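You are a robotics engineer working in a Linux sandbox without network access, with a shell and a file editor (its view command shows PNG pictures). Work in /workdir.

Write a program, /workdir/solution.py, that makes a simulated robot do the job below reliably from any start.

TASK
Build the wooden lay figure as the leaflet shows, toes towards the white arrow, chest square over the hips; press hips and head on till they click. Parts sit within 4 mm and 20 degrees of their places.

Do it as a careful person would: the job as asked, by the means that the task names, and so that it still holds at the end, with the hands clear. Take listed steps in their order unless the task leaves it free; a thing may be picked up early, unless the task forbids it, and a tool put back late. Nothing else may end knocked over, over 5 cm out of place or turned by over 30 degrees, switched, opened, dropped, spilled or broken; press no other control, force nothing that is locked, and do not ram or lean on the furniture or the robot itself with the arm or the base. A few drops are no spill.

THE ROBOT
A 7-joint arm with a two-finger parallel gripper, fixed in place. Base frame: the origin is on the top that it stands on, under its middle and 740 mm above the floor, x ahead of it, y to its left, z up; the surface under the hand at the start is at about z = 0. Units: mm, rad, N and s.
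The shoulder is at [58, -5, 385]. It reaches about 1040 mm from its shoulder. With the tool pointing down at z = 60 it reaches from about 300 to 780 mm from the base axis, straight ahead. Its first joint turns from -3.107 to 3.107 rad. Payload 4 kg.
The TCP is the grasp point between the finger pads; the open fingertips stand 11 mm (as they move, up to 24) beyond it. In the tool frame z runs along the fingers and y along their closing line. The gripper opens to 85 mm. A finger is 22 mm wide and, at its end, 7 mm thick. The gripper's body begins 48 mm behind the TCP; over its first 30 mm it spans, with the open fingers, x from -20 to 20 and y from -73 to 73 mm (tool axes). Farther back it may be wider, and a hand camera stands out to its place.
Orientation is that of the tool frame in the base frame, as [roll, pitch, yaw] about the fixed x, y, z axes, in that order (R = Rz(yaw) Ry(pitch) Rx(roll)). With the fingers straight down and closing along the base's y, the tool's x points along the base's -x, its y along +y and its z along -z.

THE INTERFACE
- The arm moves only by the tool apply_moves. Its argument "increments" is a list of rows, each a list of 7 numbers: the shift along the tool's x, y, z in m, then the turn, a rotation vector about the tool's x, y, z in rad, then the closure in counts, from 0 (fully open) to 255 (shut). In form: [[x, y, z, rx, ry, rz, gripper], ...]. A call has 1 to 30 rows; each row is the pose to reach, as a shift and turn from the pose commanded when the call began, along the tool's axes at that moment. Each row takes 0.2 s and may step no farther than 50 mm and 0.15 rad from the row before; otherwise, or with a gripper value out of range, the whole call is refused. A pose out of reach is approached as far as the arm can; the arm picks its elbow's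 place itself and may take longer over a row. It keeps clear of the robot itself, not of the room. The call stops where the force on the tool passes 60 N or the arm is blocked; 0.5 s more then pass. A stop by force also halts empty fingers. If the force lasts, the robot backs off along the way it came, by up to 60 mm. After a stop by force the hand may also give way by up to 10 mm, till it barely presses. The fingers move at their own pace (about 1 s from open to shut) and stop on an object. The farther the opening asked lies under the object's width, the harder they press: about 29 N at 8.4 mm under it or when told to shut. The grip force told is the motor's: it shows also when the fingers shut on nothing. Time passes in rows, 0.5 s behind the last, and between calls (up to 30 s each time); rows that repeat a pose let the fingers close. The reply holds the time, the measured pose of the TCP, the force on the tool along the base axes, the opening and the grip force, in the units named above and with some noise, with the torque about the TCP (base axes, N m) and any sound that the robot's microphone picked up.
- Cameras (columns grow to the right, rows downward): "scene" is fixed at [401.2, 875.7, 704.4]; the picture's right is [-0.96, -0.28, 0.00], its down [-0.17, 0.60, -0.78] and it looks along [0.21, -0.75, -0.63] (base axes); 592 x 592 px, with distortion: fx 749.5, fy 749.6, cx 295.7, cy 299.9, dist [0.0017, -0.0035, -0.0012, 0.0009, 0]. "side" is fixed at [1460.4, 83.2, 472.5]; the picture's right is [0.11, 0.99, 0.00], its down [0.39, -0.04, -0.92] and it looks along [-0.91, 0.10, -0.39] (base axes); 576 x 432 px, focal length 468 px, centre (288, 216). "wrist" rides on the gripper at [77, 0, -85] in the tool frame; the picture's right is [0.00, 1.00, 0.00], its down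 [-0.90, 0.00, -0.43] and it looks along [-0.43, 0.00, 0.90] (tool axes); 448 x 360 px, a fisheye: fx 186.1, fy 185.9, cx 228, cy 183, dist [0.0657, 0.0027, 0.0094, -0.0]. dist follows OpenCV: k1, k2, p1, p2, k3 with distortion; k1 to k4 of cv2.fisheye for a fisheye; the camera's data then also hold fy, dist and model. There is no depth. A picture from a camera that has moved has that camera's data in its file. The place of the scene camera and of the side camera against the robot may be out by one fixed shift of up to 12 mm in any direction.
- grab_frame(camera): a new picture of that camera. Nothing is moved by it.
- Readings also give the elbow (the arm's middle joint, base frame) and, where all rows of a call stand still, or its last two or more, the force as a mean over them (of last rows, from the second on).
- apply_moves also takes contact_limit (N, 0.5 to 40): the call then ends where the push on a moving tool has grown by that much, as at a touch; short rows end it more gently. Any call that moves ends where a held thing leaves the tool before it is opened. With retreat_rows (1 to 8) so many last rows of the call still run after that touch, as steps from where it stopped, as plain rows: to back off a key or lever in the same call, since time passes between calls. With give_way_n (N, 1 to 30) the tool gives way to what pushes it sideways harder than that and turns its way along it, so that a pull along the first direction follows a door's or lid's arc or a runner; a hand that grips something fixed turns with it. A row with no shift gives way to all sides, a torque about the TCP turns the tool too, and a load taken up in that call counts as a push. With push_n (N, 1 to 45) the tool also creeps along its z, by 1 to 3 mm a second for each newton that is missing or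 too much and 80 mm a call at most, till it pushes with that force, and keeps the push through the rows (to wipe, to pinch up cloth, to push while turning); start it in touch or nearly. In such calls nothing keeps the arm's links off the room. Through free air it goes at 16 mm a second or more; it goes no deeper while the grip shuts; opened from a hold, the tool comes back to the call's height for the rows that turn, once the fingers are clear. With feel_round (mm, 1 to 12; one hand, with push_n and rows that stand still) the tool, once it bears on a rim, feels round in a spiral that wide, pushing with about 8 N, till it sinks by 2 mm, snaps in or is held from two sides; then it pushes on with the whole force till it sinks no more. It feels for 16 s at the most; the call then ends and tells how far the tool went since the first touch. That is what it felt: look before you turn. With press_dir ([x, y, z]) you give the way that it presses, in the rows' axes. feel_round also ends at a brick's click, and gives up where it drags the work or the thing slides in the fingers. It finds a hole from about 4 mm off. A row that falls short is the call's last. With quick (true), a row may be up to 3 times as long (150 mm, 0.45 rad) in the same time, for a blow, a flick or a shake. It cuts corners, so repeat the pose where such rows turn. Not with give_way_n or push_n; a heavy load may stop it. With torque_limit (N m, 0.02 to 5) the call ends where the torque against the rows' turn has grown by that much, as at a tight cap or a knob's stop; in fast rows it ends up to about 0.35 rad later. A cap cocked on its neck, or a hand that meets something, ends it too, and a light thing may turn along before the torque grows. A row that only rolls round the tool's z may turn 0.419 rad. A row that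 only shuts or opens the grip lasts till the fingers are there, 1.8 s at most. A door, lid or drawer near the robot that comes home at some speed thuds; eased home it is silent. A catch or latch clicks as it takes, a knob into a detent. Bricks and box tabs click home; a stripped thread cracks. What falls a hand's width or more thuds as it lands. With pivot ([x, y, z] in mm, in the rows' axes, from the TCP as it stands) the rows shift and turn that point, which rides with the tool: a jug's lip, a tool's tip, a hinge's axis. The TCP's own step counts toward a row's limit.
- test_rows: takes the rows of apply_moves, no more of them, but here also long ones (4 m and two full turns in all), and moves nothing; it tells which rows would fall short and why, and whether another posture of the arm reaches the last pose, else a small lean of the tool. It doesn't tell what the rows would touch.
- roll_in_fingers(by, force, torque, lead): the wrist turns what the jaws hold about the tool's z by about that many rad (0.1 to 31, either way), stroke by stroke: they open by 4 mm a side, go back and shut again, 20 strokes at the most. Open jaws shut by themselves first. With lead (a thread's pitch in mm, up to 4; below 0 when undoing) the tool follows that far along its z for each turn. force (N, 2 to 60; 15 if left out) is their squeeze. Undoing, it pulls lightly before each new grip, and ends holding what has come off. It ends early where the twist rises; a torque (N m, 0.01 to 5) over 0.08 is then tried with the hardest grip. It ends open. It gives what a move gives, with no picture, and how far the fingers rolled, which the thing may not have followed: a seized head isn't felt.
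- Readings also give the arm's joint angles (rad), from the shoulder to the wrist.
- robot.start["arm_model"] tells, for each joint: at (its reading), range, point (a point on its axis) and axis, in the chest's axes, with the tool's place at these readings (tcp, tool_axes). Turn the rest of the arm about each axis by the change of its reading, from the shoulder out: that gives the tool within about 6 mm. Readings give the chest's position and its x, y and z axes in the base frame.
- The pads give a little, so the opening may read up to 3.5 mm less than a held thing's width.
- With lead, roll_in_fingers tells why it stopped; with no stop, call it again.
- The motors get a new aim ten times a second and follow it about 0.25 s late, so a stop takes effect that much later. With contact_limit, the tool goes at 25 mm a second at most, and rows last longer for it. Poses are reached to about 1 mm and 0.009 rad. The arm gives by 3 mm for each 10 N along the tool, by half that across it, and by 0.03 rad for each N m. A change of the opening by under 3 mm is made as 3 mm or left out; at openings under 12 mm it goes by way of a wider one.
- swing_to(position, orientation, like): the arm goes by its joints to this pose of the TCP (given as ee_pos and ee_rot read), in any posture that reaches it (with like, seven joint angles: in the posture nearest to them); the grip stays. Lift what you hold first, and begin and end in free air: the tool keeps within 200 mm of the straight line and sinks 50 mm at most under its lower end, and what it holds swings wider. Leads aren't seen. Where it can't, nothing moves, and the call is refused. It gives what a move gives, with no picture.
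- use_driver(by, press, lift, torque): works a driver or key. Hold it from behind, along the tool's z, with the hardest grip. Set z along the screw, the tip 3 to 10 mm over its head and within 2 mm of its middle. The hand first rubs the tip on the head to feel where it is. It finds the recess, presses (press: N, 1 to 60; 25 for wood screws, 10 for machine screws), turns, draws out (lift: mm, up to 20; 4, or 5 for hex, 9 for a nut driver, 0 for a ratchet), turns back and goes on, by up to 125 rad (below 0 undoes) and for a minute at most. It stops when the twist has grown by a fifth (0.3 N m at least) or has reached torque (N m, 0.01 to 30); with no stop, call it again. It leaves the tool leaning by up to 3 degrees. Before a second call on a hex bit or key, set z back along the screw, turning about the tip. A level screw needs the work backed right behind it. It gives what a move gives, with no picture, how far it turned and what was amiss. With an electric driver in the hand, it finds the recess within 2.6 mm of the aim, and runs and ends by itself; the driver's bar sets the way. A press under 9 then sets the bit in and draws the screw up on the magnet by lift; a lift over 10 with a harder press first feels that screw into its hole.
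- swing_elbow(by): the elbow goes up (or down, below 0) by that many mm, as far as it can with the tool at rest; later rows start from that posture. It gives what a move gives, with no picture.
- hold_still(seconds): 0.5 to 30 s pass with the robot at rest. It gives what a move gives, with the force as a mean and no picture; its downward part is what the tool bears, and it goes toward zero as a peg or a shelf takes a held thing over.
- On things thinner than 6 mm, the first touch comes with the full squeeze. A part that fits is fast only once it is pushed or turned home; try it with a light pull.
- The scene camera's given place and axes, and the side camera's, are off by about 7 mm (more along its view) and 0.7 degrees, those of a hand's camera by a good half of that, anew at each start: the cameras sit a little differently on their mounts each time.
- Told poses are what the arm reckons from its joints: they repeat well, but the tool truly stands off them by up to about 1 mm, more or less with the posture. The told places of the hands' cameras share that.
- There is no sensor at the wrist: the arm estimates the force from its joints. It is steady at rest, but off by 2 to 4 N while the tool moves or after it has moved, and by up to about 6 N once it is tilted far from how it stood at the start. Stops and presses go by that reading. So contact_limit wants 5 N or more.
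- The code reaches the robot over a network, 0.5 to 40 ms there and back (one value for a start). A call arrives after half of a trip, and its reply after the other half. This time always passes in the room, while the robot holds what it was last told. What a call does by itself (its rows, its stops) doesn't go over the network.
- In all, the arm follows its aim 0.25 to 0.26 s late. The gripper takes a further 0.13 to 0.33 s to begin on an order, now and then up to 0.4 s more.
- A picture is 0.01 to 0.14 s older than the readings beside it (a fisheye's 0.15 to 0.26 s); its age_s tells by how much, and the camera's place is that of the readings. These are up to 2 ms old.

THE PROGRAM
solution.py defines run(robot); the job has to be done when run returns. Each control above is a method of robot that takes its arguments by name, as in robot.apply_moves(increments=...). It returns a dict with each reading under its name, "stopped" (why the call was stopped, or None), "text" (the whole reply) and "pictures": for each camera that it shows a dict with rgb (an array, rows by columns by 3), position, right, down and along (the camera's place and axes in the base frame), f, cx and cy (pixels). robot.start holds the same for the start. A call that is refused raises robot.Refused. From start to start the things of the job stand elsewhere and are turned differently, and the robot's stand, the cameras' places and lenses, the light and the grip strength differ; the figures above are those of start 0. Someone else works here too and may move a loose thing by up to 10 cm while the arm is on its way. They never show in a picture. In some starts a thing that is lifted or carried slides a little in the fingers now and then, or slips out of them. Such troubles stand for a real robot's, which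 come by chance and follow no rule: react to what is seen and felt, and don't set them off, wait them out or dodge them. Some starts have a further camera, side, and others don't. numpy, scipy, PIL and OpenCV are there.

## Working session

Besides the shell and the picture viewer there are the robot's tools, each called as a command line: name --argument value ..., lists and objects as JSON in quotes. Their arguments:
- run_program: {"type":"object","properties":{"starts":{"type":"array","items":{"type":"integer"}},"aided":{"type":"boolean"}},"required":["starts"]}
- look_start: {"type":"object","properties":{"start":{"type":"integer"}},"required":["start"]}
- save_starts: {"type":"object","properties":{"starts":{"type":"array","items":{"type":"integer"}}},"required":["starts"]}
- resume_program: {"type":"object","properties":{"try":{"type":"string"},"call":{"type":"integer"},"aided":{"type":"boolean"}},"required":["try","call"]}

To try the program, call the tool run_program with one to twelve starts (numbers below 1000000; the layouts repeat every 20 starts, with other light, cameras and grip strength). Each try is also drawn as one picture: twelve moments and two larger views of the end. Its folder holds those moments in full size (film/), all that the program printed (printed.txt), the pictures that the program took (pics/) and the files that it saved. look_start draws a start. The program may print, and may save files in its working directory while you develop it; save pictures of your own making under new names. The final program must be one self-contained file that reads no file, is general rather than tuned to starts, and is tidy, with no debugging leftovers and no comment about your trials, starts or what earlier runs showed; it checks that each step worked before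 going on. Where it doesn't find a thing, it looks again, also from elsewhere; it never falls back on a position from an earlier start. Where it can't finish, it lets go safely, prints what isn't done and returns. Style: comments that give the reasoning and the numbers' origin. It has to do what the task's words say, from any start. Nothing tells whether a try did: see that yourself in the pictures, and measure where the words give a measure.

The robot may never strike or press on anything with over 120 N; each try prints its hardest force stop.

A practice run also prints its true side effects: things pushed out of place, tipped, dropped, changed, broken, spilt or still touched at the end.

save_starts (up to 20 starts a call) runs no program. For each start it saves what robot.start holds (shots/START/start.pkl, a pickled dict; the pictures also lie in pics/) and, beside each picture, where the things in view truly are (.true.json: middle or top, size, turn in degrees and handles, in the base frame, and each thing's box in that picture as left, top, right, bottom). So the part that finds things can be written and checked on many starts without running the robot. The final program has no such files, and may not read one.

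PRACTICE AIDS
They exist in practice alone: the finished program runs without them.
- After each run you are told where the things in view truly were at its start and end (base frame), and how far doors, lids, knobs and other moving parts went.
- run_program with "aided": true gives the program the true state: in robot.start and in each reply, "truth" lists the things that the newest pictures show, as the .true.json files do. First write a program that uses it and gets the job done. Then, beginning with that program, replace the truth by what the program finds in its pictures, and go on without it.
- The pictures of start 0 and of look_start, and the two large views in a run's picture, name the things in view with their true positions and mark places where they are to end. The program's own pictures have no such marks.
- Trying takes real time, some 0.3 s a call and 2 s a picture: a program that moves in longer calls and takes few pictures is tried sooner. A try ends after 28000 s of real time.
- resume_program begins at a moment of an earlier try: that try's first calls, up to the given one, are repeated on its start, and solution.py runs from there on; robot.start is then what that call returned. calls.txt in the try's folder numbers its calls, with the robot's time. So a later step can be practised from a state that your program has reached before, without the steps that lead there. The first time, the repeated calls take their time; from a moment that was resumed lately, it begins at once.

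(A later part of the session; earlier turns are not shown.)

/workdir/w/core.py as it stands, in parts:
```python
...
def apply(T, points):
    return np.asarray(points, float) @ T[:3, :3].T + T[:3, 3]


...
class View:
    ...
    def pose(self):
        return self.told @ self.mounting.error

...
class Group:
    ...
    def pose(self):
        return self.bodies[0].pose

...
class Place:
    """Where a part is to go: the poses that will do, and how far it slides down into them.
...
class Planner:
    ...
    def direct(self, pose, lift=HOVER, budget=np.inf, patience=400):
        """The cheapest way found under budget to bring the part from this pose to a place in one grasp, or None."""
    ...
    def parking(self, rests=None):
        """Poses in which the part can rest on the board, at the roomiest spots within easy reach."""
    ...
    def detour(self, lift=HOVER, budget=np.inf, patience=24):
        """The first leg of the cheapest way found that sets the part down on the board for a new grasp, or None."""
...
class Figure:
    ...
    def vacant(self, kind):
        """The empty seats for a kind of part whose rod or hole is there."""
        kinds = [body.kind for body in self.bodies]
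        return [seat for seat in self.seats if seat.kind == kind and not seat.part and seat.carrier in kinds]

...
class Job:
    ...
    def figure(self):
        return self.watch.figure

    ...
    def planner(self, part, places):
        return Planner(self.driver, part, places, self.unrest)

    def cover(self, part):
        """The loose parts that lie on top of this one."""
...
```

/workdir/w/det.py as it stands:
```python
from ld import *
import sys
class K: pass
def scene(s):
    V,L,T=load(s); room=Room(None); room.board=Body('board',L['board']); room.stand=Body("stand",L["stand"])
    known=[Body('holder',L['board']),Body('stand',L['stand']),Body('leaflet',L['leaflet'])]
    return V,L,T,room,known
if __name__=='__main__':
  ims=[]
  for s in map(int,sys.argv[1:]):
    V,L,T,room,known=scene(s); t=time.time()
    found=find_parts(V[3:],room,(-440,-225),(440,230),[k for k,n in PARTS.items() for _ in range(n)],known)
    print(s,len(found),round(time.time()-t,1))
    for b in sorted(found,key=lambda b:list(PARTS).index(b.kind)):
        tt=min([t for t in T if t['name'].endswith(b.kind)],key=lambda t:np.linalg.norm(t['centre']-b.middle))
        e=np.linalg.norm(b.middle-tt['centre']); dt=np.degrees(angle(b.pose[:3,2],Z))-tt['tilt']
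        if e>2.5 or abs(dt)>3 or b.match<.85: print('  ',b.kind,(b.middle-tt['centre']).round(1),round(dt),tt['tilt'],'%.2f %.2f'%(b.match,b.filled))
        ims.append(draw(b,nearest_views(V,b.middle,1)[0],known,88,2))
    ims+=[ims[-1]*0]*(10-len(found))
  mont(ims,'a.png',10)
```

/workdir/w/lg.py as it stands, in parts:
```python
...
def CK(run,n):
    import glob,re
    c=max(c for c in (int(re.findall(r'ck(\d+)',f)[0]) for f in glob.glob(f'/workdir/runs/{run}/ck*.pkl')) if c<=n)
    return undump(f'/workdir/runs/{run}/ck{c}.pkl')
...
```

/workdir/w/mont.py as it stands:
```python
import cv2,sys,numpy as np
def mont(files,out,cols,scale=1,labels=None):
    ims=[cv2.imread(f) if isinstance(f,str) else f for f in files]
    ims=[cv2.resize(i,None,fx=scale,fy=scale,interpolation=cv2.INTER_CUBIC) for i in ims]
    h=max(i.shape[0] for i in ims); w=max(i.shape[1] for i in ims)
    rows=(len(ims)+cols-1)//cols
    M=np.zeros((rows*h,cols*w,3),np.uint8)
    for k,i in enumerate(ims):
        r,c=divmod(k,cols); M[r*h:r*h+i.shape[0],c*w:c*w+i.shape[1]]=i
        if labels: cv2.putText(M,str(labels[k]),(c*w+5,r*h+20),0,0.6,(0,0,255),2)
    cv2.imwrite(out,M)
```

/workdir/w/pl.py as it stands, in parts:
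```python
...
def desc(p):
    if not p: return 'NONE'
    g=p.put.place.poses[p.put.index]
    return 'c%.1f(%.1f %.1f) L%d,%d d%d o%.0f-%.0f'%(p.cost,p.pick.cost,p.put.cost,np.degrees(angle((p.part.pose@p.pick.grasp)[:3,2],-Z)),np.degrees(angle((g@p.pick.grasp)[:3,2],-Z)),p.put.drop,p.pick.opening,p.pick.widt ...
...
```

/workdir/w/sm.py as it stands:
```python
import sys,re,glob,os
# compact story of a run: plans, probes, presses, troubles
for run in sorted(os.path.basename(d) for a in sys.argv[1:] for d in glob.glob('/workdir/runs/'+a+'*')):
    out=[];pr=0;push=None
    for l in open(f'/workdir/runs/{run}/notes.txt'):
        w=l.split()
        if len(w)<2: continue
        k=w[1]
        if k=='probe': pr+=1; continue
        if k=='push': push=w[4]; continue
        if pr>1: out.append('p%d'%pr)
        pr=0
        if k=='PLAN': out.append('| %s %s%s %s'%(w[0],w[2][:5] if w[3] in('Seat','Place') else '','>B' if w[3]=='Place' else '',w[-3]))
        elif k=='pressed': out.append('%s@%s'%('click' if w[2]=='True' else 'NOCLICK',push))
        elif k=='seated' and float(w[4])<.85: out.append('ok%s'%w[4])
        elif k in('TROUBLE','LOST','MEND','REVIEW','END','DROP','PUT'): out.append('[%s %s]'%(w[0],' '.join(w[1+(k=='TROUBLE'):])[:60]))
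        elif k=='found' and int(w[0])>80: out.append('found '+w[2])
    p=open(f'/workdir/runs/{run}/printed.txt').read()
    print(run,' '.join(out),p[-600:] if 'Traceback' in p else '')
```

```bash
cd /workdir; python w/sm.py 015 | fold -w 230
```

```text
015_start40 | 63 shin L22,22 | 114 shin>B L8,7 | 148 shin L29,29 | 196 thigh L0,0 | 250 thigh L7,7 | 300 hips>B L30,36 | 329 hips L46,52 click@8.7 | 388 ball L0,0 | 439 chest L1,0 | 490 arm>B L2,1 | 520 arm L58,30 | 572 arm>B L5,1
 | 601 arm L58,30 | 655 head L31,67 click@1.7 [738 REVIEW 5] [738 END] 
015_start41 | 62 shin L30,30 | 111 shin L22,22 | 161 thigh L7,7 | 215 thigh L15,14 | 267 hips>B L3,6 | 294 hips L46,52 click@9.6 | 352 ball L0,0 | 407 chest L0,0 | 457 arm>B L6,6 | 487 arm L58,30 | 539 arm L9,7 | 586 arm L9,7 | 63
5 arm L9,7 | 682 arm L17,14 | 729 arm L9,7 p6 | 791 arm L9,7 | 838 arm L9,7 p3 | 898 arm L9,7 | 953 arm L9,7 [1004 MEND chest 0.0 -3.74 False] | 1004  L0,0 | 1031 arm L9,7 p3 | 1102 arm L9,7 | 1149 arm L9,7 p6 [1244 MEND chest 0.0
 -4.23 False] | 1244  L0,0 | 1271 arm L9,7 | 1320 arm L9,7 | 1374 arm L9,7 | 1421 arm L9,7 | 1470 arm L9,7 | 1519 arm L9,7 | 1566 arm L9,7 | 1615 arm L9,7 ok0.4 [1686 REVIEW 5] [1686 LOST arm] [1708 REVIEW 5] found arm [1726 MEND 
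chest 0.0 -27.22 False] | 1726  L0,0 | 1755 head>B L26,29 | 1785 head>B L14,14 | 1814 head>B L8,8 | 1843 head>B L8,8 | 1870 head>B L6,6 [1874 LOST head] [1874 something has been moved] 
015_start43 | 61 shin L22,22 | 113 shin>B L7,7 | 142 shin L22,22 | 191 thigh L7,7 | 241 thigh L8,7 | 291 hips>B L22,11 | 319 hips L46,52 click@11.2 | 376 ball L0,0 | 429 chest L0,0 | 479 arm>B L1,1 | 509 arm L58,30 | 565 arm L9,7 
p7 [638 MEND chest 0.0 -10.32 False] | 638  L0,0 | 665 arm L9,7 | 712 arm L9,7 | 761 arm L9,7 p3 | 831 arm L9,7 | 878 arm L9,7 | 925 arm L9,7 | 972 arm L9,7 | 1021 arm L9,7 | 1070 arm L9,7 | 1119 arm L9,7 p3 | 1179 arm L9,7 | 1226
 arm L9,7 | 1273 arm L9,7 p3 | 1345 arm L9,7 p3 | 1400 arm L9,7 p3 | 1472 arm L9,7 | 1519 arm L9,7 | 1568 arm L9,7 | 1617 arm L9,7 | 1666 arm L9,7 p3 | 1735 arm L9,7 | 1782 arm L9,7 p3 | 1835 arm L9,7 p3 [1907 MEND chest 0.0 -3.5 
False] | 1907  L0,0 | 1920 arm L9,7 | 1967 arm L9,7 p3 | 2040 arm L9,7 | 2087 arm L9,7 | 2142 arm L9,7 p3 | 2197 arm L9,7 p3 | 2269 arm L9,7 | 2316 arm L9,7 p6 | 2380 arm L9,7 | 2429 arm L9,7 p3 | 2484 arm L9,7 | 2533 arm L9,7 | 2
582 arm L9,7 | 2631 arm L17,14 | 2680 arm L9,7 p3 [2749 MEND arm 0.0 -9.21 False] | 2749  L17,17 | 2776 arm L17,14 [2789 the arm does not lie as was thought] 
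015_start44 [81 REVIEW 4] found arm | 168 shin>B L24,24 | 198 shin L50,37 | 253 shin L14,14 | 303 thigh L7,7 | 353 thigh L21,22 | 403 hips L38,60 click@11.3 | 465 ball L25,29 | 518 chest L1,0 | 569 head>B L2,6 | 598 head>B L8,8 | 
625 head>B L0,0 | 652 head>B L8,8 | 683 head>B L0,0 [699 the head does not lie as was thought] | 699 head>B L8,14 | 726 head>B L0,0 | 754 head>B L0,0 | 781 head>B L0,0 [789 LOST head] [789 something has been moved] found head | 80
7 head>B L0,6 [826 the head does not lie as was thought] | 826 head>B L0,0 | 854 head>B L8,8 | 884 head>B L0,0 | 911 head>B L8,8 | 947 head>B L38,37 [948 there is no clear way for the arm] | 948 head>B L8,8 | 978 head>B L0,0 [992 
the head does not lie as was thought] | 992 head>B L16,23 | 1020 head>B L15,15 | 1047 head>B L23,23 | 1074 head>B L8,8 | 1107 head>B L7,7 | 1134 head>B L6,6 | 1167 head>B L0,0 | 1199 head>B L0,0 | 1229 head>B L7,7 | 1257 head>B L2
3,23 | 1287 head>B L0,0 | 1316 head>B L7,7 | 1350 head>B L6,6 | 1379 head>B L0,0 | 1408 head>B L0,0 | 1438 head>B L6,6 | 1465 head>B L8,8 [1486 the fingers did not get hold of the head] | 1486 head>B L3,6 [1503 the head does not l
ie as was thought] 
015_start47 [82 REVIEW 4] found chest | 100 shin L30,30 | 151 shin L22,22 | 203 thigh L1,82 ok0.75 | 258 thigh L7,7 ok0.81 | 311 hips>B L18,6 | 339 hips L46,52 click@10.5 ok0.82 | 398 head>B L34,30 | 434 arm>B L1,1 [456 there is n
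o clear way for the arm] [458 PUT arm Place 0.19] [458 there is no clear way for the arm] [460 PUT arm Place 0.2] [460 there is no clear way for the arm] [462 PUT arm Place 0.24] [462 there is no clear way for the arm] [464 PUT ar
m Place 0.27] [464 there is no clear way for the arm] [466 PUT arm Place 0.39] [466 there is no clear way for the arm] [468 PUT arm Place 0.32] | 476 arm>B L1,1 | 507 chest>B L22,22 | 539 chest>B L22,22 | 568 chest>B L14,14 | 597 
chest>B L7,7 | 625 chest>B L14,14 | 652 chest>B L14,14 | 679 chest>B L0,0 | 706 chest>B L7,7 | 737 chest>B L14,14 | 764 chest>B L0,0 | 792 chest>B L0,0 | 822 chest>B L7,7 | 850 chest>B L0,0 | 877 chest>B L22,22 [891 LOST arm] [891
 the chest does not lie as was thought] found arm | 905 chest>B L0,0 | 933 chest>B L7,7 | 960 chest>B L7,7 | 988 chest>B L30,30 | 1016 chest>B L30,30 | 1043 chest>B L7,7 | 1070 chest>B L0,0 | 1101 chest>B L7,7 | 1128 chest>B L7,7 
| 1156 chest>B L14,14 | 1184 chest>B L7,7 | 1213 chest>B L52,27 | 1245 chest>B L12,12 | 1273 chest>B L32,32 | 1301 chest>B L50,29 | 1333 chest>B L22,22 | 1367 chest>B L7,7 | 1396 chest>B L14,14 | 1423 chest>B L14,14 | 1453 chest>B
 L14,14 | 1484 chest>B L7,7 | 1511 chest>B L22,22 | 1540 chest>B L0,0 | 1570 chest>B L22,22 | 1601 chest>B L14,14 | 1632 chest>B L29,29 | 1662 chest>B L7,7 | 1690 chest>B L7,7 
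015_start48 | 61 shin L29,30 | 111 shin L22,22 | 167 thigh L2,82 ok0.8 | 220 thigh L0,0 | 273 hips>B L21,8 | 302 hips L61,37 click@5.4 | 367 ball L1,7 | 416 chest L0,0 | 468 arm>B L8,8 | 500 arm L58,30 | 554 arm>B L23,23 [578 ther
e is no clear way for the arm] [580 PUT arm Place 0.38] | 588 arm>B L1,1 [610 a swing ended early (the held thing left the tool; the comma] [612 LOST arm] [612 the arm slipped out of the fingers] found arm | 626 arm>B L0,1 | 659 a
rm L58,30 | 713 head L2,74 [730 the head does not lie as was thought] | 730 head L6,74 click@4.2 [818 REVIEW 5] [818 END] 
```

```bash
cd /workdir/w; cat pl.py; cat > dbg.py <<'E'
from lg import *
job=CK(sys.argv[1],int(sys.argv[2])); kind=sys.argv[3]; w=job.watch
vac=job.figure.vacant(kind); print('vacant',[s.pose[:3,3] for s in vac])
for p in w.loose:
    if p.kind!=kind: continue
    print(kind,p.middle,'local',apply(inv(job.room.board.pose),p.middle),'up',p.pose[2,:3],'zaxis',p.pose[:3,2],'cover',[c.kind for c in job.cover(p)])
    pl=job.planner(p,vac); t=time.time()
    print(' direct',desc(pl.direct(p.pose)),round(time.time()-t,1)); t=time.time()
    print(' detour',desc(pl.detour()),round(time.time()-t,1)); t=time.time()
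    print(' park',desc(job.planner(p,[Place(pl.parking())]).direct(p.pose)),round(time.time()-t,1))
    P=pl.parking(); ok=[desc(pl.direct(T,patience=120)) for T in P[:24]]; print(' from parking',P[0][:3,3],[o for o in ok if o!='NONE'][:6],sum(o!='NONE' for o in ok))
E
python dbg.py 015_start41 586 arm; python dbg.py 015_start41 635 arm;  python dbg.py 015_start43 665 arm; python dbg.py 015_start44 569 arm; python dbg.py 015_start47 398 ball
```

```text
from det import *
import os
class R:
    def __init__(s,st): s.start=st
def world(s):
    V,L,T,room,known=scene(s)
    d=Driver(R(start(s%20))); d.room.board=room.board; d.room.stand=known[1]
    P,C=pickle.load(open(f'parts{s}.pkl','rb')); parts=[Body(*p) for p in P]
    d.room.note(*known,Body('pins',L['board']),*parts); d.room.clouds['cloth']=C
    return d,parts,known[1]
def desc(p):
    if not p: return 'NONE'
    g=p.put.place.poses[p.put.index]
    return 'c%.1f(%.1f %.1f) L%d,%d d%d o%.0f-%.0f'%(p.cost,p.pick.cost,p.put.cost,np.degrees(angle((p.part.pose@p.pick.grasp)[:3,2],-Z)),np.degrees(angle((g@p.pick.grasp)[:3,2],-Z)),p.put.drop,p.pick.opening,p.pick.width)
if __name__=='__main__':
  for s in map(int,sys.argv[1:]):
    d,parts,stand=world(s); S=stand.pose
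    print('\nstart',s)
    for k,locs,depth,drop in [('shin',[shift([x,0,25]) for x in(-LEG_X,LEG_X)],125,4),('thigh',[shift([x,0,87]) for x in(-LEG_X,LEG_X)],63,4),('hips',[shift(Z*143)],7,0),('ball',[shift(Z*171)],74,8),('chest',[shift(Z*187)],58,4),
        ('arm',[shift([21,0,237]),shift([-21,0,237])@turn(Z*np.pi)],22,12),('head',[shift(Z*237)],8,0)]:
        places=[Place([S@l@a for a in alike(k)],depth,drop) for l in locs]
        for b in [b for b in parts if b.kind==k]:
            if k in ROUND:
                if k=='ball' and b.pose[2,2]<0: b.pose=b.pose@TWINS['ball'][1]
                if abs(b.pose[2,2])<.99: b.pose=axes(Z,b.pose[:3,2],b.pose[:3,3])
            t=time.time(); pl=Planner(d,b,places); p=pl.direct(b.pose); t=time.time()-t
            if not p or p.cost>1.2:
                print('  ',k,'%.1fs'%t,desc(p),end='')
                t=time.time(); q=pl.detour(budget=p.cost-.7 if p else np.inf); t=time.time()-t
                print('  detour %.1fs'%t,desc(q),q and q.put.place.poses[0][2,:3].round(1),end='')
                if q:
                    b.pose=q.put.place.poses[0]; p=pl.direct(b.pose); print('  then',desc(p),end='')
                print()
            if p: places.remove(p.put.place); b.pose=p.put.place.poses[p.put.index]
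            else: b.pose=places.pop().poses[0]
            d.room.note(b)
vacant [array([465.17, 391.15, 237.36])]
arm [603.41 634.2   16.13] local [ 263.14 -119.06   16.41] up [ 0.   -1.    0.02] zaxis [-0.86  0.5   0.02] cover []
 direct NONE 0.0
 detour NONE 0.0
 park NONE 0.0
 from parking [509.02  91.25  16.52] ['c4.6(1.4 3.2) L163,74 d10 o40-28', 'c4.6(1.4 3.2) L163,74 d10 o40-28', 'c4.6(1.4 3.2) L163,74 d10 o40-28', 'c4.5(2.3 2.2) L163,75 d10 o40-28', 'c4.5(2.3 2.2) L163,75 d10 o40-28', 'c3.8(2.3 1.5) L118,29 d12 o40-28'] 12
vacant [array([464.73, 349.1 , 237.33])]
arm [603.41 634.2   16.13] local [ 263.14 -119.06   16.41] up [ 0.   -1.    0.02] zaxis [-0.86  0.5   0.02] cover []
 direct NONE 0.0
 detour NONE 0.0
 park NONE 0.0
 from parking [509.02  91.25  16.52] ['c4.7(2.5 2.3) L13,75 d12 o40-28', 'c5.9(3.7 2.3) L13,75 d12 o40-28', 'c3.8(2.6 1.2) L58,30 d12 o40-28', 'c3.4(1.9 1.5) L58,30 d12 o40-28', 'c4.3(2.6 1.7) L51,37 d12 o40-28', 'c5.2(3.0 2.3) L13,75 d12 o40-28'] 12
vacant [array([465.93, 391.56, 237.27])]
arm [381.48 625.04  15.89] local [255.43 103.5   16.26] up [0.09 1.   0.02] zaxis [-0.19  0.98  0.02] cover []
 direct NONE 0.0
 detour NONE 2.9
 park NONE 0.1
 from parking [509.17  89.68  16.4 ] ['c4.3(1.4 2.9) L14,74 d12 o40-28', 'c4.3(1.4 2.9) L14,74 d12 o40-28', 'c4.3(1.4 2.9) L14,74 d12 o40-28', 'c4.3(1.4 2.9) L14,74 d12 o40-28', 'c4.3(1.4 2.9) L14,74 d12 o40-28', 'c3.9(2.4 1.5) L59,30 d12 o40-28'] 12
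vacant [array([549.2, 110.2, 237. ]), array([580.17,  81.83, 237.  ])]
arm [505.   362.21  20.33] local [ 228.82 -128.47   20.94] up [-0.54  0.84  0.03] zaxis [-1.    0.    0.03] cover []
 direct NONE 0.0
 detour NONE 0.0
 park NONE 0.0
 from parking [772.8  -43.87  16.64] ['c3.1(1.7 1.5) L112,30 d12 o40-28', 'c3.8(2.1 1.7) L118,37 d12 o40-28', 'c4.0(2.3 1.7) L118,37 d12 o40-28', 'c3.3(1.7 1.5) L63,30 d12 o40-28', 'c5.1(1.3 3.8) L35,74 d10 o40-28', 'c3.2(1.7 1.5) L63,30 d12 o40-28'] 10
arm [474.51 370.92  13.46] local [ 256.58 -113.12   14.12] up [0.28 0.96 0.03] zaxis [0.97 0.24 0.03] cover ['arm']
 direct NONE 0.0
 detour NONE 3.2
 park NONE 0.1
 from parking [772.8  -43.87  16.64] ['c3.1(1.7 1.5) L117,30 d12 o40-28', 'c3.8(2.1 1.7) L124,37 d12 o40-28', 'c4.0(2.3 1.7) L124,37 d12 o40-28', 'c3.3(1.7 1.5) L59,30 d12 o40-28', 'c5.1(1.3 3.8) L20,74 d10 o40-28', 'c3.2(1.7 1.5) L59,30 d12 o40-28'] 10
vacant [array([465.5 , 369.28, 170.31])]
ball [427.3  640.98  30.33] local [271.35  57.36  30.62] up [0.   0.85 0.53] zaxis [0.49 0.69 0.53] cover []
 direct NONE 0.1
 detour NONE 0.0
 park NONE 0.0
 from parking [532.4   99.72   9.04] ['c1.1(0.6 0.5) L57,0 d4 o39-27', 'c2.4(2.2 0.2) L77,45 d0 o39-27', 'c1.1(0.6 0.5) L57,0 d4 o39-27', 'c2.4(2.2 0.2) L77,45 d0 o39-27', 'c1.1(0.6 0.5) L57,0 d4 o39-27', 'c2.4(2.2 0.2) L78,45 d0 o39-27'] 24
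```

```bash
cd /workdir; ls; ls w src bak; wc -l src/*; cp -r src bak/src_015
```

```text
__pycache__
bak
pics
runs
shots
solution.py
src
start0
w
bak:
src_012
src_014
src_a

src:
a_head.py
b_kin.py
d_shape.py
e_view.py
f_room.py
g_drive.py
h_find.py
i_parts.py
j_plan.py
k_survey.py
l_figure.py
m_job.py

w:
a.png
b.png
ba0.py
bld.sh
cal14.pkl
core.py
dbg.py
det.py
dev_hook.py
ed.py
exp1.py
exp2.py
explore2.py
explore3.py
geo.py
ld.py
lg.py
m0.png
m1.png
m2.png
m3.png
mk.sh
mont.py
notes.txt
o1.txt
o2.txt
parts0.pkl
parts1.pkl
parts22.pkl
parts24.pkl
parts27.pkl
parts30.pkl
parts32.pkl
parts39.pkl
pl.py
rect.py
sb.png
sb.py
sh_arm.png
sh_ball.png
sh_chest.png
sh_head.png
sh_hips.png
shapes1.pkl
shp.py
shp1.py
shp2.py
sm.py
t1.py
t2.py
tr.py
tru.py
viz.py
    93 src/a_head.py
   123 src/b_kin.py
   210 src/d_shape.py
   282 src/e_view.py
    73 src/f_room.py
   228 src/g_drive.py
   104 src/h_find.py
   197 src/i_parts.py
   291 src/j_plan.py
   104 src/k_survey.py
   133 src/l_figure.py
   509 src/m_job.py
  2347 total
```

```bash
cd /workdir; cat src/a_head.py src/b_kin.py src/d_shape.py
```

```text
import copy
import functools
import re
from dataclasses import dataclass

import cv2
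import numpy as np
from numpy.linalg import inv
from scipy import ndimage
from scipy.spatial import ConvexHull, cKDTree
from scipy.spatial.transform import Rotation

X, Y, Z = np.eye(3)


# --------------------------------------------------------------------------
# Poses are 4 x 4 matrices, in mm and rad.
# --------------------------------------------------------------------------

def unit(v):
    v = np.asarray(v, float)
    return v / np.maximum(np.linalg.norm(v, axis=-1, keepdims=True), 1e-12)


def frame(rotation=None, position=(0, 0, 0)):
    T = np.eye(4)
    if rotation is not None:
        T[:3, :3] = rotation
    T[:3, 3] = position
    return T


def shift(v):
    return frame(None, v)


def turn(rotvec, about=(0, 0, 0)):
    R = cv2.Rodrigues(np.asarray(rotvec, float))[0]
    return frame(R, np.asarray(about, float) - R @ about)


def axes(y, z, position=(0, 0, 0)):
    """The frame with this z axis whose y axis comes nearest to y."""
    z = unit(z)
    x = unit(np.cross(y, z))
    return frame(np.column_stack([x, np.cross(z, x), z]), position)


def apply(T, points):
    return np.asarray(points, float) @ T[:3, :3].T + T[:3, 3]


def rotvec(T):
    return Rotation.from_matrix(T[..., :3, :3]).as_rotvec()


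def angle(a, b):
    return np.arccos(np.clip(np.sum(unit(a) * unit(b), axis=-1), -1, 1))


def heading(yaw):
    return np.array([np.cos(yaw), np.sin(yaw), 0.0])


def between(A, B, share):
    """The pose that lies this share of the straight way from A to B."""
    D = inv(A) @ B
    return A @ shift(share * D[:3, 3]) @ turn(share * rotvec(D))


def grid(*ranges):
    return np.stack(np.meshgrid(*ranges, indexing="ij"), -1).reshape(-1, len(ranges)).astype(float)


def span(low, high, step):
    return np.linspace(low, high, max(2, int(np.ceil((high - low) / step)) + 1))


def box_points(low, high, step):
    """Points on the faces of an upright box."""
    points = grid(*[span(a, b, step) for a, b in zip(low, high)])
    return points[(np.isclose(points, low) | np.isclose(points, high)).any(1)]


def thin(points, step):
    """One of the points from each cube of this size."""
    return points[np.unique(np.round(points / step) @ [1, 4096, 4096 ** 2], return_index=True)[1]]


class Trouble(Exception):
    """A step did not work out; the message says which."""


# --------------------------------------------------------------------------
# The arm: its joints, and the room that it and the hand take up
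# --------------------------------------------------------------------------

class Kinematics:
    """Forward and inverse kinematics from robot.start["arm_model"], for many postures at once."""

    def __init__(self, start):
        model = start["arm_model"]
        chest = frame(np.array(start["chest axes"], float).T, start["chest position"])
        self.at = np.array(model["at"], float)
        self.low, self.high = np.array(model["range"], float).T
        self.points = apply(chest, model["point"])
        self.axes = unit(np.array(model["axis"], float) @ chest[:3, :3].T)
        self.cross = np.array([np.cross(np.eye(3), a) for a in self.axes])
        tool = Rotation.from_matrix(np.array(model["tool_axes"], float).T).as_matrix()
        self.tool = chest @ frame(tool, model["tcp"])
        self.upper = np.linalg.norm(self.points[3] - self.points[1])
        self.fore = np.linalg.norm(self.points[5] - self.points[3])
        self.wrist = np.linalg.norm(self.tool[:3, 3] - self.points[5])

    def forward(self, q):
        """Tool poses, joint points and joint axes."""
        d = np.atleast_2d(q) - self.at
        R, t = np.tile(np.eye(3), (len(d), 1, 1)), np.zeros((len(d), 3))
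        points, along = np.zeros((2, len(d), 7, 3))
        for i, K in enumerate(self.cross):
            points[:, i], along[:, i] = R @ self.points[i] + t, R @ self.axes[i]
            R = R @ (np.eye(3) + np.sin(d[:, i, None, None]) * K + (1 - np.cos(d[:, i, None, None])) * (K @ K))
            t = points[:, i] - R @ self.points[i]
        T = np.tile(np.eye(4), (len(d), 1, 1))
        T[:, :3, :3], T[:, :3, 3] = R @ self.tool[:3, :3], R @ self.tool[:3, 3] + t
        return T, points, along

    def solve(self, goals, q, steps=12, margin=0.08):
        """Damped least squares from the postures q; gives the postures, and which of them arrived."""
        q = np.array(np.atleast_2d(q), float)
        goals = np.broadcast_to(goals, (len(q), 4, 4))
        lever = 200.0  # mm that count as much as one rad
        for step in range(steps + 1):
            T, points, along = self.forward(q)
            miss = np.hstack([goals[:, :3, 3] - T[:, :3, 3],
                              lever * rotvec(goals[:, :3, :3] @ T[:, :3, :3].transpose(0, 2, 1))])
            arrived = np.linalg.norm(miss, axis=1) < 1.0
            if step == steps or arrived.all():
                return q, arrived
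            J = np.concatenate([np.cross(along, T[:, None, :3, 3] - points), lever * along], 2)
            move = (J @ np.linalg.solve(J.transpose(0, 2, 1) @ J + 100 * np.eye(6), miss[..., None]))[..., 0]
            move /= np.maximum(1, np.abs(move).max(1, keepdims=True) / 0.4)
            q = np.clip(q + move, self.low + margin, self.high - margin)

    def postures(self, goal):
        """Elbow-up postures for a tool pose: five leans of the elbow, the wrist folded either way."""
        reach = goal[:3, 3] - self.wrist * goal[:3, 2] - self.points[1]
        fold = (reach @ reach - self.upper ** 2 - self.fore ** 2) / (2 * self.upper * self.fore)
        if abs(fold) > 0.995:
            return np.zeros((0, 7))
        bend, bearing = np.arccos(fold), np.arctan2(reach[1], reach[0])
        lift = angle(reach, Z) - np.arctan2(self.fore * np.sin(bend), self.upper + self.fore * fold)
        seeds = np.array([[bearing + 0.6 * lean * np.sin(bend), max(lift, 0.1), lean, bend, 0, 0, 0]
                          for lean in (0, -0.5, 0.5, -1.1, 1.1)])
        # The last three joints are z-y-z angles of the tool against the stretched-out wrist.
        rest = self.forward(seeds)[0][:, :3, :3].transpose(0, 2, 1) @ goal[:3, :3]
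        b = np.arccos(np.clip(rest[:, 2, 2], -1, 1))
        a, c = np.arctan2(rest[:, 1, 2], rest[:, 0, 2]), np.arctan2(rest[:, 2, 1], -rest[:, 2, 0])
        seeds = np.vstack([seeds, seeds])
        seeds[:, 4:] = np.vstack([np.column_stack([-a, -b, -c]), np.column_stack([np.pi - a, b, np.pi - c])])
        seeds = (seeds + np.pi) % (2 * np.pi) - np.pi
        q, arrived = self.solve(goal, np.clip(seeds, self.low + 0.1, self.high - 0.1))
        return q[arrived]

    def strain(self, q):
        """How awkward postures are: near a joint's end, the elbow stretched or leaning, the wrist folded backwards."""
        room = np.minimum(q - self.low, self.high - q)
        ends = (np.maximum(0, 1 - room / [0.5, 0.3, 0.5, 0.55, 0.6, 0.3, 0.6]) ** 2).sum(-1)
        return 2 * ends + 0.25 * np.abs(q[..., 2]) + 0.4 * np.abs(q[..., 4]) * (q[..., 5] < 0)


def finger_tip(width):
    """How far the fingertips stand beyond the TCP: they swing on 57 mm links, from 11 (open) to 24 mm."""
    return np.sqrt(57.15 ** 2 - (width / 2 - 4.9) ** 2) - 32.8


def finger_boxes(width, links):
    """Both fingers at this opening, with these boxes for the palm and links of one side."""
    h, tip = width / 2, finger_tip(width)
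    half = [([-11, h, tip - 20], [11, h + 7.5, tip]),
            ([-11, h, tip - 38], [11, h + 13, tip - 20]),
            ([-14, h, tip - 52], [14, h + 26, tip - 38]), *links]
    return np.array(half + [([a[0], -b[1], a[2]], [b[0], -a[1], b[2]]) for a, b in half], float)


@functools.lru_cache(maxsize=None)
def hand_boxes(width):
    """The room that the hand takes at this opening, as boxes (low and high corner) in the tool frame."""
    outer = width / 2 + 31
    links = [([-20, 0, -105], [20, max(outer, 60), -48]), ([-20, width / 4, -48], [20, outer, finger_tip(width) - 48])]
    body = [([-41, -41, -175], [41, 41, -74]),  # the gripper's housing and the wrist
            ([-60, -20, -112], [-35, 20, -64]),  # a box opposite the camera
            ([35, -17, -120], [100, 17, -80]),  # the camera on its bracket
            ([35, -47, -185], [80, 47, -135])]  # the arm's own camera housing
    return np.concatenate([finger_boxes(width, links), body])


@functools.lru_cache(maxsize=None)
def sight_boxes(width):
    """What of the hand stands in its camera's way; it is slimmer than the room that is kept for it."""
    outer = width / 2 + 31
    return finger_boxes(width, [([-16, 0, -105], [16, max(outer, 60), -54]),
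                                ([-20, 0.42 * width - 1, -54], [20, outer, finger_tip(width) - 48])])


def box_gap(points, boxes):
    """Distance of each point from the nearest box, negative inside."""
    out = np.abs(points[..., None, :] - boxes.mean(1)) - (boxes[:, 1] - boxes[:, 0]) / 2
    return (np.linalg.norm(np.maximum(out, 0), axis=-1) + np.minimum(out.max(-1), 0)).min(-1)


def segment_gap(points, a, b):
    along = np.clip((points - a) @ (b - a) / ((b - a) @ (b - a)), 0, 1)
    return np.linalg.norm(points - a - along[:, None] * (b - a), axis=1)


# --------------------------------------------------------------------------
# Shapes of the things
# --------------------------------------------------------------------------

WOODS = ("light", "dark")


class Loft:
    """A solid through cross-sections along its own z axis.

    Each section is (z, half-width in x[, half-width in y[, middle in y]]); power 2 makes it
    an ellipse, a high power a rectangle.
    """

    def __init__(self, colour, sections, power=2.0, place=np.eye(4), sides=32):
        self.colour, self.power, self.place = colour, power, place
        self.sections = np.array([(list(s) + [s[1], 0][len(s) - 2:]) for s in sections], float)
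        ends = self.sections[[0, -1]] * [1, 0.001, 0.001, 1]
        z, rx, ry, middle = np.vstack([ends[0], self.sections, ends[1]]).T[..., None]
        t = np.arange(sides) * 2 * np.pi / sides
        size = (np.abs(np.cos(t)) ** power + np.abs(np.sin(t)) ** power) ** (1 / power)
        mesh = np.stack([rx * np.cos(t) / size, ry * np.sin(t) / size + middle, z + 0 * t], -1)
        self.mesh = mesh = apply(place, mesh)
        self.middle = (mesh.min((0, 1)) + mesh.max((0, 1))) / 2
        self.radius = np.linalg.norm(mesh - self.middle, axis=2).max()
        onward = np.roll(mesh, -1, 1)
        self.normals = unit(np.cross(onward[1:] - mesh[:-1], mesh[1:] - onward[:-1]))
        self.middles = (mesh[1:] + onward[:-1]) / 2
        # Every edge of the mesh, with the two faces that meet in it.
        index = np.arange(mesh.shape[0] * sides).reshape(-1, sides)
        self.edges = np.vstack([
            np.stack([index[1:-1], np.roll(index[1:-1], -1, 1), index[:-2], index[1:-1]], -1).reshape(-1, 4),
            np.stack([index[:-1], index[1:], np.roll(index[:-1], 1, 1), index[:-1]], -1).reshape(-1, 4)])

    def inside(self, points):
        x, y, z = np.moveaxis(apply(inv(self.place), points), -1, 0)
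        heights = self.sections[:, 0]
        rx, ry, middle = (np.interp(z, heights, column) for column in self.sections.T[1:])
        hit = (z > heights[0]) & (z < heights[-1]) & (np.abs(x) < rx) & (np.abs(y - middle) < ry)
        hit[hit] = np.abs(x / rx)[hit] ** self.power + np.abs((y - middle) / ry)[hit] ** self.power < 1
        return hit

    def hides(self, eye, points, colours):
        """Whether the solid stands before the points; or behind those of its own wood, where no edge shows."""
        rays = unit(points - eye)
        nearest = rays @ (self.middle - eye)
        close = np.linalg.norm(eye + nearest[:, None] * rays - self.middle, axis=1) < self.radius
        hit = np.zeros(len(points), bool)
        if close.any():
            same = np.logical_and(self.colour in WOODS, np.asarray(colours) == self.colour)
            farthest = np.where(same, np.inf, np.linalg.norm(points - eye, axis=1) - 1.5)[close, None]
            depth = nearest[close, None] + span(-self.radius, self.radius, max(2.5, self.radius / 30))
            hit[close] = (self.inside(eye + depth[..., None] * rays[close, None]) & (depth > 0) & (depth < farthest)).any(1)
        return hit

    def outline(self, eye, step):
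        """Points of the outline as seen from eye, about step rad apart, with their outward normals."""
        normals, corners = self.normals.reshape(-1, 3), self.mesh.reshape(-1, 3)
        facing = np.sum(normals * (eye - self.middles.reshape(-1, 3)), 1) > 0
        a, b, left, right = self.edges[facing[self.edges[:, 2]] != facing[self.edges[:, 3]]].T
        length = np.concatenate([[0], np.cumsum(angle(corners[a] - eye, corners[b] - eye))])
        along = np.interp(np.arange(step / 2, length[-1], step), length, np.arange(len(length)))
        i = along.astype(int)
        edge = corners[b[i]] - corners[a[i]]
        points = corners[a[i]] + (along - i)[:, None] * edge
        out = unit(np.cross(edge, points - eye))
        return points, out * np.sign(np.sum(out * (normals[left[i]] + normals[right[i]]), 1))[:, None]

    def surface(self, step):
        """Points all over the solid, about step mm apart."""
        mesh = self.mesh
        for axis in (0, 1):
            mesh = np.moveaxis(np.concatenate([mesh, mesh[:, :1]], 1) if axis else mesh, axis, 0)
            mesh = np.concatenate([np.linspace(a, b, int(np.linalg.norm(b - a, axis=-1).max() / step * 2) + 2)
                                   for a, b in zip(mesh, mesh[1:])])
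        return thin(mesh.reshape(-1, 3), step)


class Shape:
    """A rigid thing made of lofts; holes are (mouth, outward direction), marks are flat painted lofts."""

    def __init__(self, lofts, holes=(), marks=(), step=2.0):
        self.lofts, self.holes, self.marks = lofts, holes, marks
        self.points = np.vstack([loft.surface(step) for loft in lofts])
        corners = np.vstack([loft.mesh.reshape(-1, 3) for loft in lofts])
        # Boxes round slices of about 20 mm stand in for the shape where it is carried.
        slices = [piece for points in (loft.surface(step) for loft in lofts)
                  for piece in np.array_split(points[np.argsort(points[:, 2])], int(np.ptp(points[:, 2]) / 20) + 1)]
        self.boxes = np.array([[piece.min(0), piece.max(0)] for piece in slices])
        self.hull = corners[ConvexHull(corners).vertices]
        self.middle = (corners.min(0) + corners.max(0)) / 2
        self.half = corners.max(0) - self.middle
        self.radius = np.linalg.norm(corners - self.middle, axis=1).max()
        if any(loft.colour in WOODS for loft in lofts):
            # Probes lie just inside and just outside the wood; the core is its thickest place.
            cells = self.middle + grid(*[np.arange(-half - 7, half + 7, 1.5) for half in self.half])
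            solid = np.any([loft.inside(cells) for loft in lofts if loft.colour in WOODS], 0)
            depth = cKDTree(np.vstack([loft.surface(step) for loft in lofts if loft.colour in WOODS])).query(cells)[0]
            self.core = cells[np.argmax(depth * solid)]
            self.probes = [np.random.default_rng(0).permutation(cells[keep])[:70]
                           for keep in (solid & (depth > 1.5) & (depth < 5), ~solid & (depth > 3) & (depth < 7))]

    def inside(self, points):
        return np.any([loft.inside(points) for loft in self.lofts], 0)

    def hides(self, eye, points, colours):
        return np.any([loft.hides(eye, points, colours) for loft in self.lofts], 0)


def block(colour, low, high):
    half, middle = np.subtract(high, low) / 2, np.add(high, low) / 2
    return Loft(colour, [(-half[2], *half[:2]), (half[2], *half[:2])], 200, shift(middle), sides=8)


def rod(low, high, x=0.0, y=0.0):
    return Loft("steel", [(low, 1.2), (low + 1, 1.8), (high - 1, 1.8), (high, 1.2)], place=shift([x, y, 0]), sides=12)


# All sizes were measured on calibrated close-ups. A part's frame is the one that it has in the
# standing figure: z up along its bore or pin, the toes towards -y, the origin where it seats.
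BORE = 2.4                          # radius of the holes
LEG_X, SHOULDER_X = 12.4, 21.0      # from the figure's middle to a leg rod and to a shoulder hole
LIMB_X = 17.6                       # from an arm's pin out to its limb
BOARD_TOP, DISC_TOP, ROD_TOP = 9.0, 25.0, 150.0
DISC_RADIUS = 50.0                  # of the disc's flat top
BOARD_HALF = np.array([320.0, 135.0])
FORWARD, OUTWARD = axes(Z, -Y), axes(Z, X)
SHAPES = {
    "shin": Shape([Loft("light", [(0, 7.2), (6, 7.4), (17.3, 6.2), (33.7, 8.3), (41, 9.1), (62, 7.2)]),
                   Loft("light", [(7, 7.5, 5.9, 5.9), (29.5, 7.2, 2.4, 2.4)], 10, FORWARD)],
                  [(62 * Z, Z), (0 * Z, -Z)]),
    "thigh": Shape([Loft("dark", [(0, 5.8), (5, 7.7)]),
                    Loft("light", [(5, 7.7), (9.4, 8), (22, 9.1), (39.5, 11), (49.8, 10.4), (56, 7.9)])],
                   [(56 * Z, Z)]),
    "hips": Shape([Loft("light", [(0, 22.7, 13.7), (4.5, 26, 15.7), (14.6, 25.9, 15.6), (27.7, 19.2, 11.1)], 2.6),
                   rod(27, 102)], [(x * X, -Z) for x in (-LEG_X, LEG_X)]),
    "ball": Shape([Loft("dark", [(0, 9), (2.1, 10.9), (4.7, 12.5), (8, 13.3), (11.3, 12.5), (13.9, 10.9), (16, 9)])],
                  [(16 * Z, Z), (0 * Z, -Z)]),
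    "chest": Shape([Loft("light", [(0, 18.3, 11.4), (13.3, 23.1, 13.9), (32.6, 28.2, 17), (44.9, 29, 17.5),
                                   (50, 28.5, 17.2)], 2.6)],
                   [(x * X + 50 * Z, Z) for x in (-SHOULDER_X, 0, SHOULDER_X)] + [(0 * Z, -Z)]),
    "arm": Shape([Loft("light", [(-94.1, 2.2), (-88.3, 5.4), (-79.4, 5.5), (-73.3, 4.3), (-52.9, 6.1), (-46.2, 5.4),
                                 (-13, 7.3), (0, 6.1)], place=shift(LIMB_X * X)),
                  Loft("dark", [(-5.3, 5.8, 4.5, 5.5), (-4.1, 6.8, 5.5, 5.5), (16, 6.8, 5.5, 5.5), (21.5, 5.3, 3.4, 3.2)],
                       8, OUTWARD),
                  rod(-22, 0.5)]),
    "head": Shape([Loft("light", [(0, 5.8), (6.2, 6.7), (8.3, 5.7), (10.6, 7), (15.1, 10.7), (22.9, 13.3), (27.9, 14),
                                  (34.1, 13.3), (40.7, 8.9), (43, 3.5)])], [(0 * Z, -Z)]),
    # The stand, the board and the leaflet have their origins on the table.
    "stand": Shape([Loft("black", [(BOARD_TOP, 55), (21.2, 55), (DISC_TOP, DISC_RADIUS)], sides=96),
                    rod(DISC_TOP - 1, ROD_TOP, -LEG_X), rod(DISC_TOP - 1, ROD_TOP, LEG_X)],
                   marks=[Loft("white", [(35.3, 12.8, 0.15), (48.5, 0.1, 0.15)], 200, shift(DISC_TOP * Z) @ FORWARD, 8)],
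                   step=2.5),
    "board": Shape([block("grey", [*-BOARD_HALF, BOARD_TOP - 1], [*BOARD_HALF, BOARD_TOP])], step=50),
    # On the board: a T-shaped holder and the pins on which the parts may be kept.
    "holder": Shape([block("light", [240, 41, BOARD_TOP], [260, 59, 87]), block("light", [220, 40, 87], [280, 60, 109])],
                    step=4),
    "pins": Shape([rod(BOARD_TOP, BOARD_TOP + height, x, y) for x, y, height in
                   [(-250, 60, 22), (-140, -60, 22), (150, 70, 22), (140, -60, 22),
                    (-140 - LEG_X, 60, 8), (-140 + LEG_X, 60, 8), (250, -70, 8)]]),
    # A wedge; its origin is the middle of its front edge.
    "leaflet": Shape([Loft("white", [(0, 210, 96, 96), (265, 210, 2, 141)], 200, sides=8)], step=12),
}
PARTS = {"shin": 2, "thigh": 2, "hips": 1, "ball": 1, "chest": 1, "arm": 2, "head": 1}
ROUND = ("thigh", "ball", "head")  # turned on a lathe: alike all round
# Hips and chest have no front or back, and the ball has no top.
TWINS = {"hips": [np.eye(4), turn(np.pi * Z)], "chest": [np.eye(4), turn(np.pi * Z)],
         "ball": [np.eye(4), turn(np.pi * X, 8 * Z)]}
# The directions in a part that can point down when it is at rest.
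RESTS = {"shin": [(0, 0, -1), (1, 0, -0.03), (-1, 0, -0.03)], "thigh": [(0, 0, -1), (0, -1, -0.09), (0, 0, 1)],
         "hips": [(0, 1, 0.15), (0, 0, -1)], "ball": [(0, 0, -1), (0, -1, 0)],
         "chest": [(0, 0, -1), (0, 1, -0.17), (0, 0, 1)], "arm": [(0, 1, -0.02), (0, -1, -0.02)],
         "head": [(0, -1, -0.25), (0, 0, -1)]}


def mouth(kind):
    """The point of a part that goes in first: the tip of an arm's pin, or the lower end of a bore."""
    return -22 * Z if kind == "arm" else 0 * Z


def alike(kind):
    """The turns that leave a part looking the same; round ones in steps of 15 degrees."""
    spins = [turn(Z * yaw) for yaw in np.arange(24) * np.pi / 12] if kind in ROUND else [np.eye(4)]
    return [spin @ twin for spin in spins for twin in TWINS.get(kind, [np.eye(4)])]


def nearest_alike(kind, pose, model):
    """Of the poses that put a part just where this pose does, the one most like the model."""
    poses = [pose @ twin for twin in TWINS.get(kind, [np.eye(4)])]
    if kind in ROUND:
        poses = [axes(model[:3, 1], T[:3, 2], T[:3, 3]) for T in poses]
    return max(poses, key=lambda T: np.sum(T[:3, :3] * model[:3, :3]))


def grounded(kind, pose):
    """The pose shifted so that the part touches a level top at z = 0, its middle over the origin."""
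    shape = SHAPES[kind]
    return shift(-np.append(apply(pose, shape.middle)[:2], apply(pose, shape.hull)[:, 2].min())) @ pose


def rest_poses(kind):
    """The ways in which a part may rest on a level top."""
    return [grounded(kind, axes(Y if down[1] == 0 else X, -np.array(down, float)).T) for down in RESTS[kind]]


def safe_rests(kind):
    """The ways to set a part down: the ball would roll off its side, and nothing is better off upside down."""
    return [rest for rest in rest_poses(kind) if rest[2, 2] > (0.9 if kind == "ball" else -0.9)]
```

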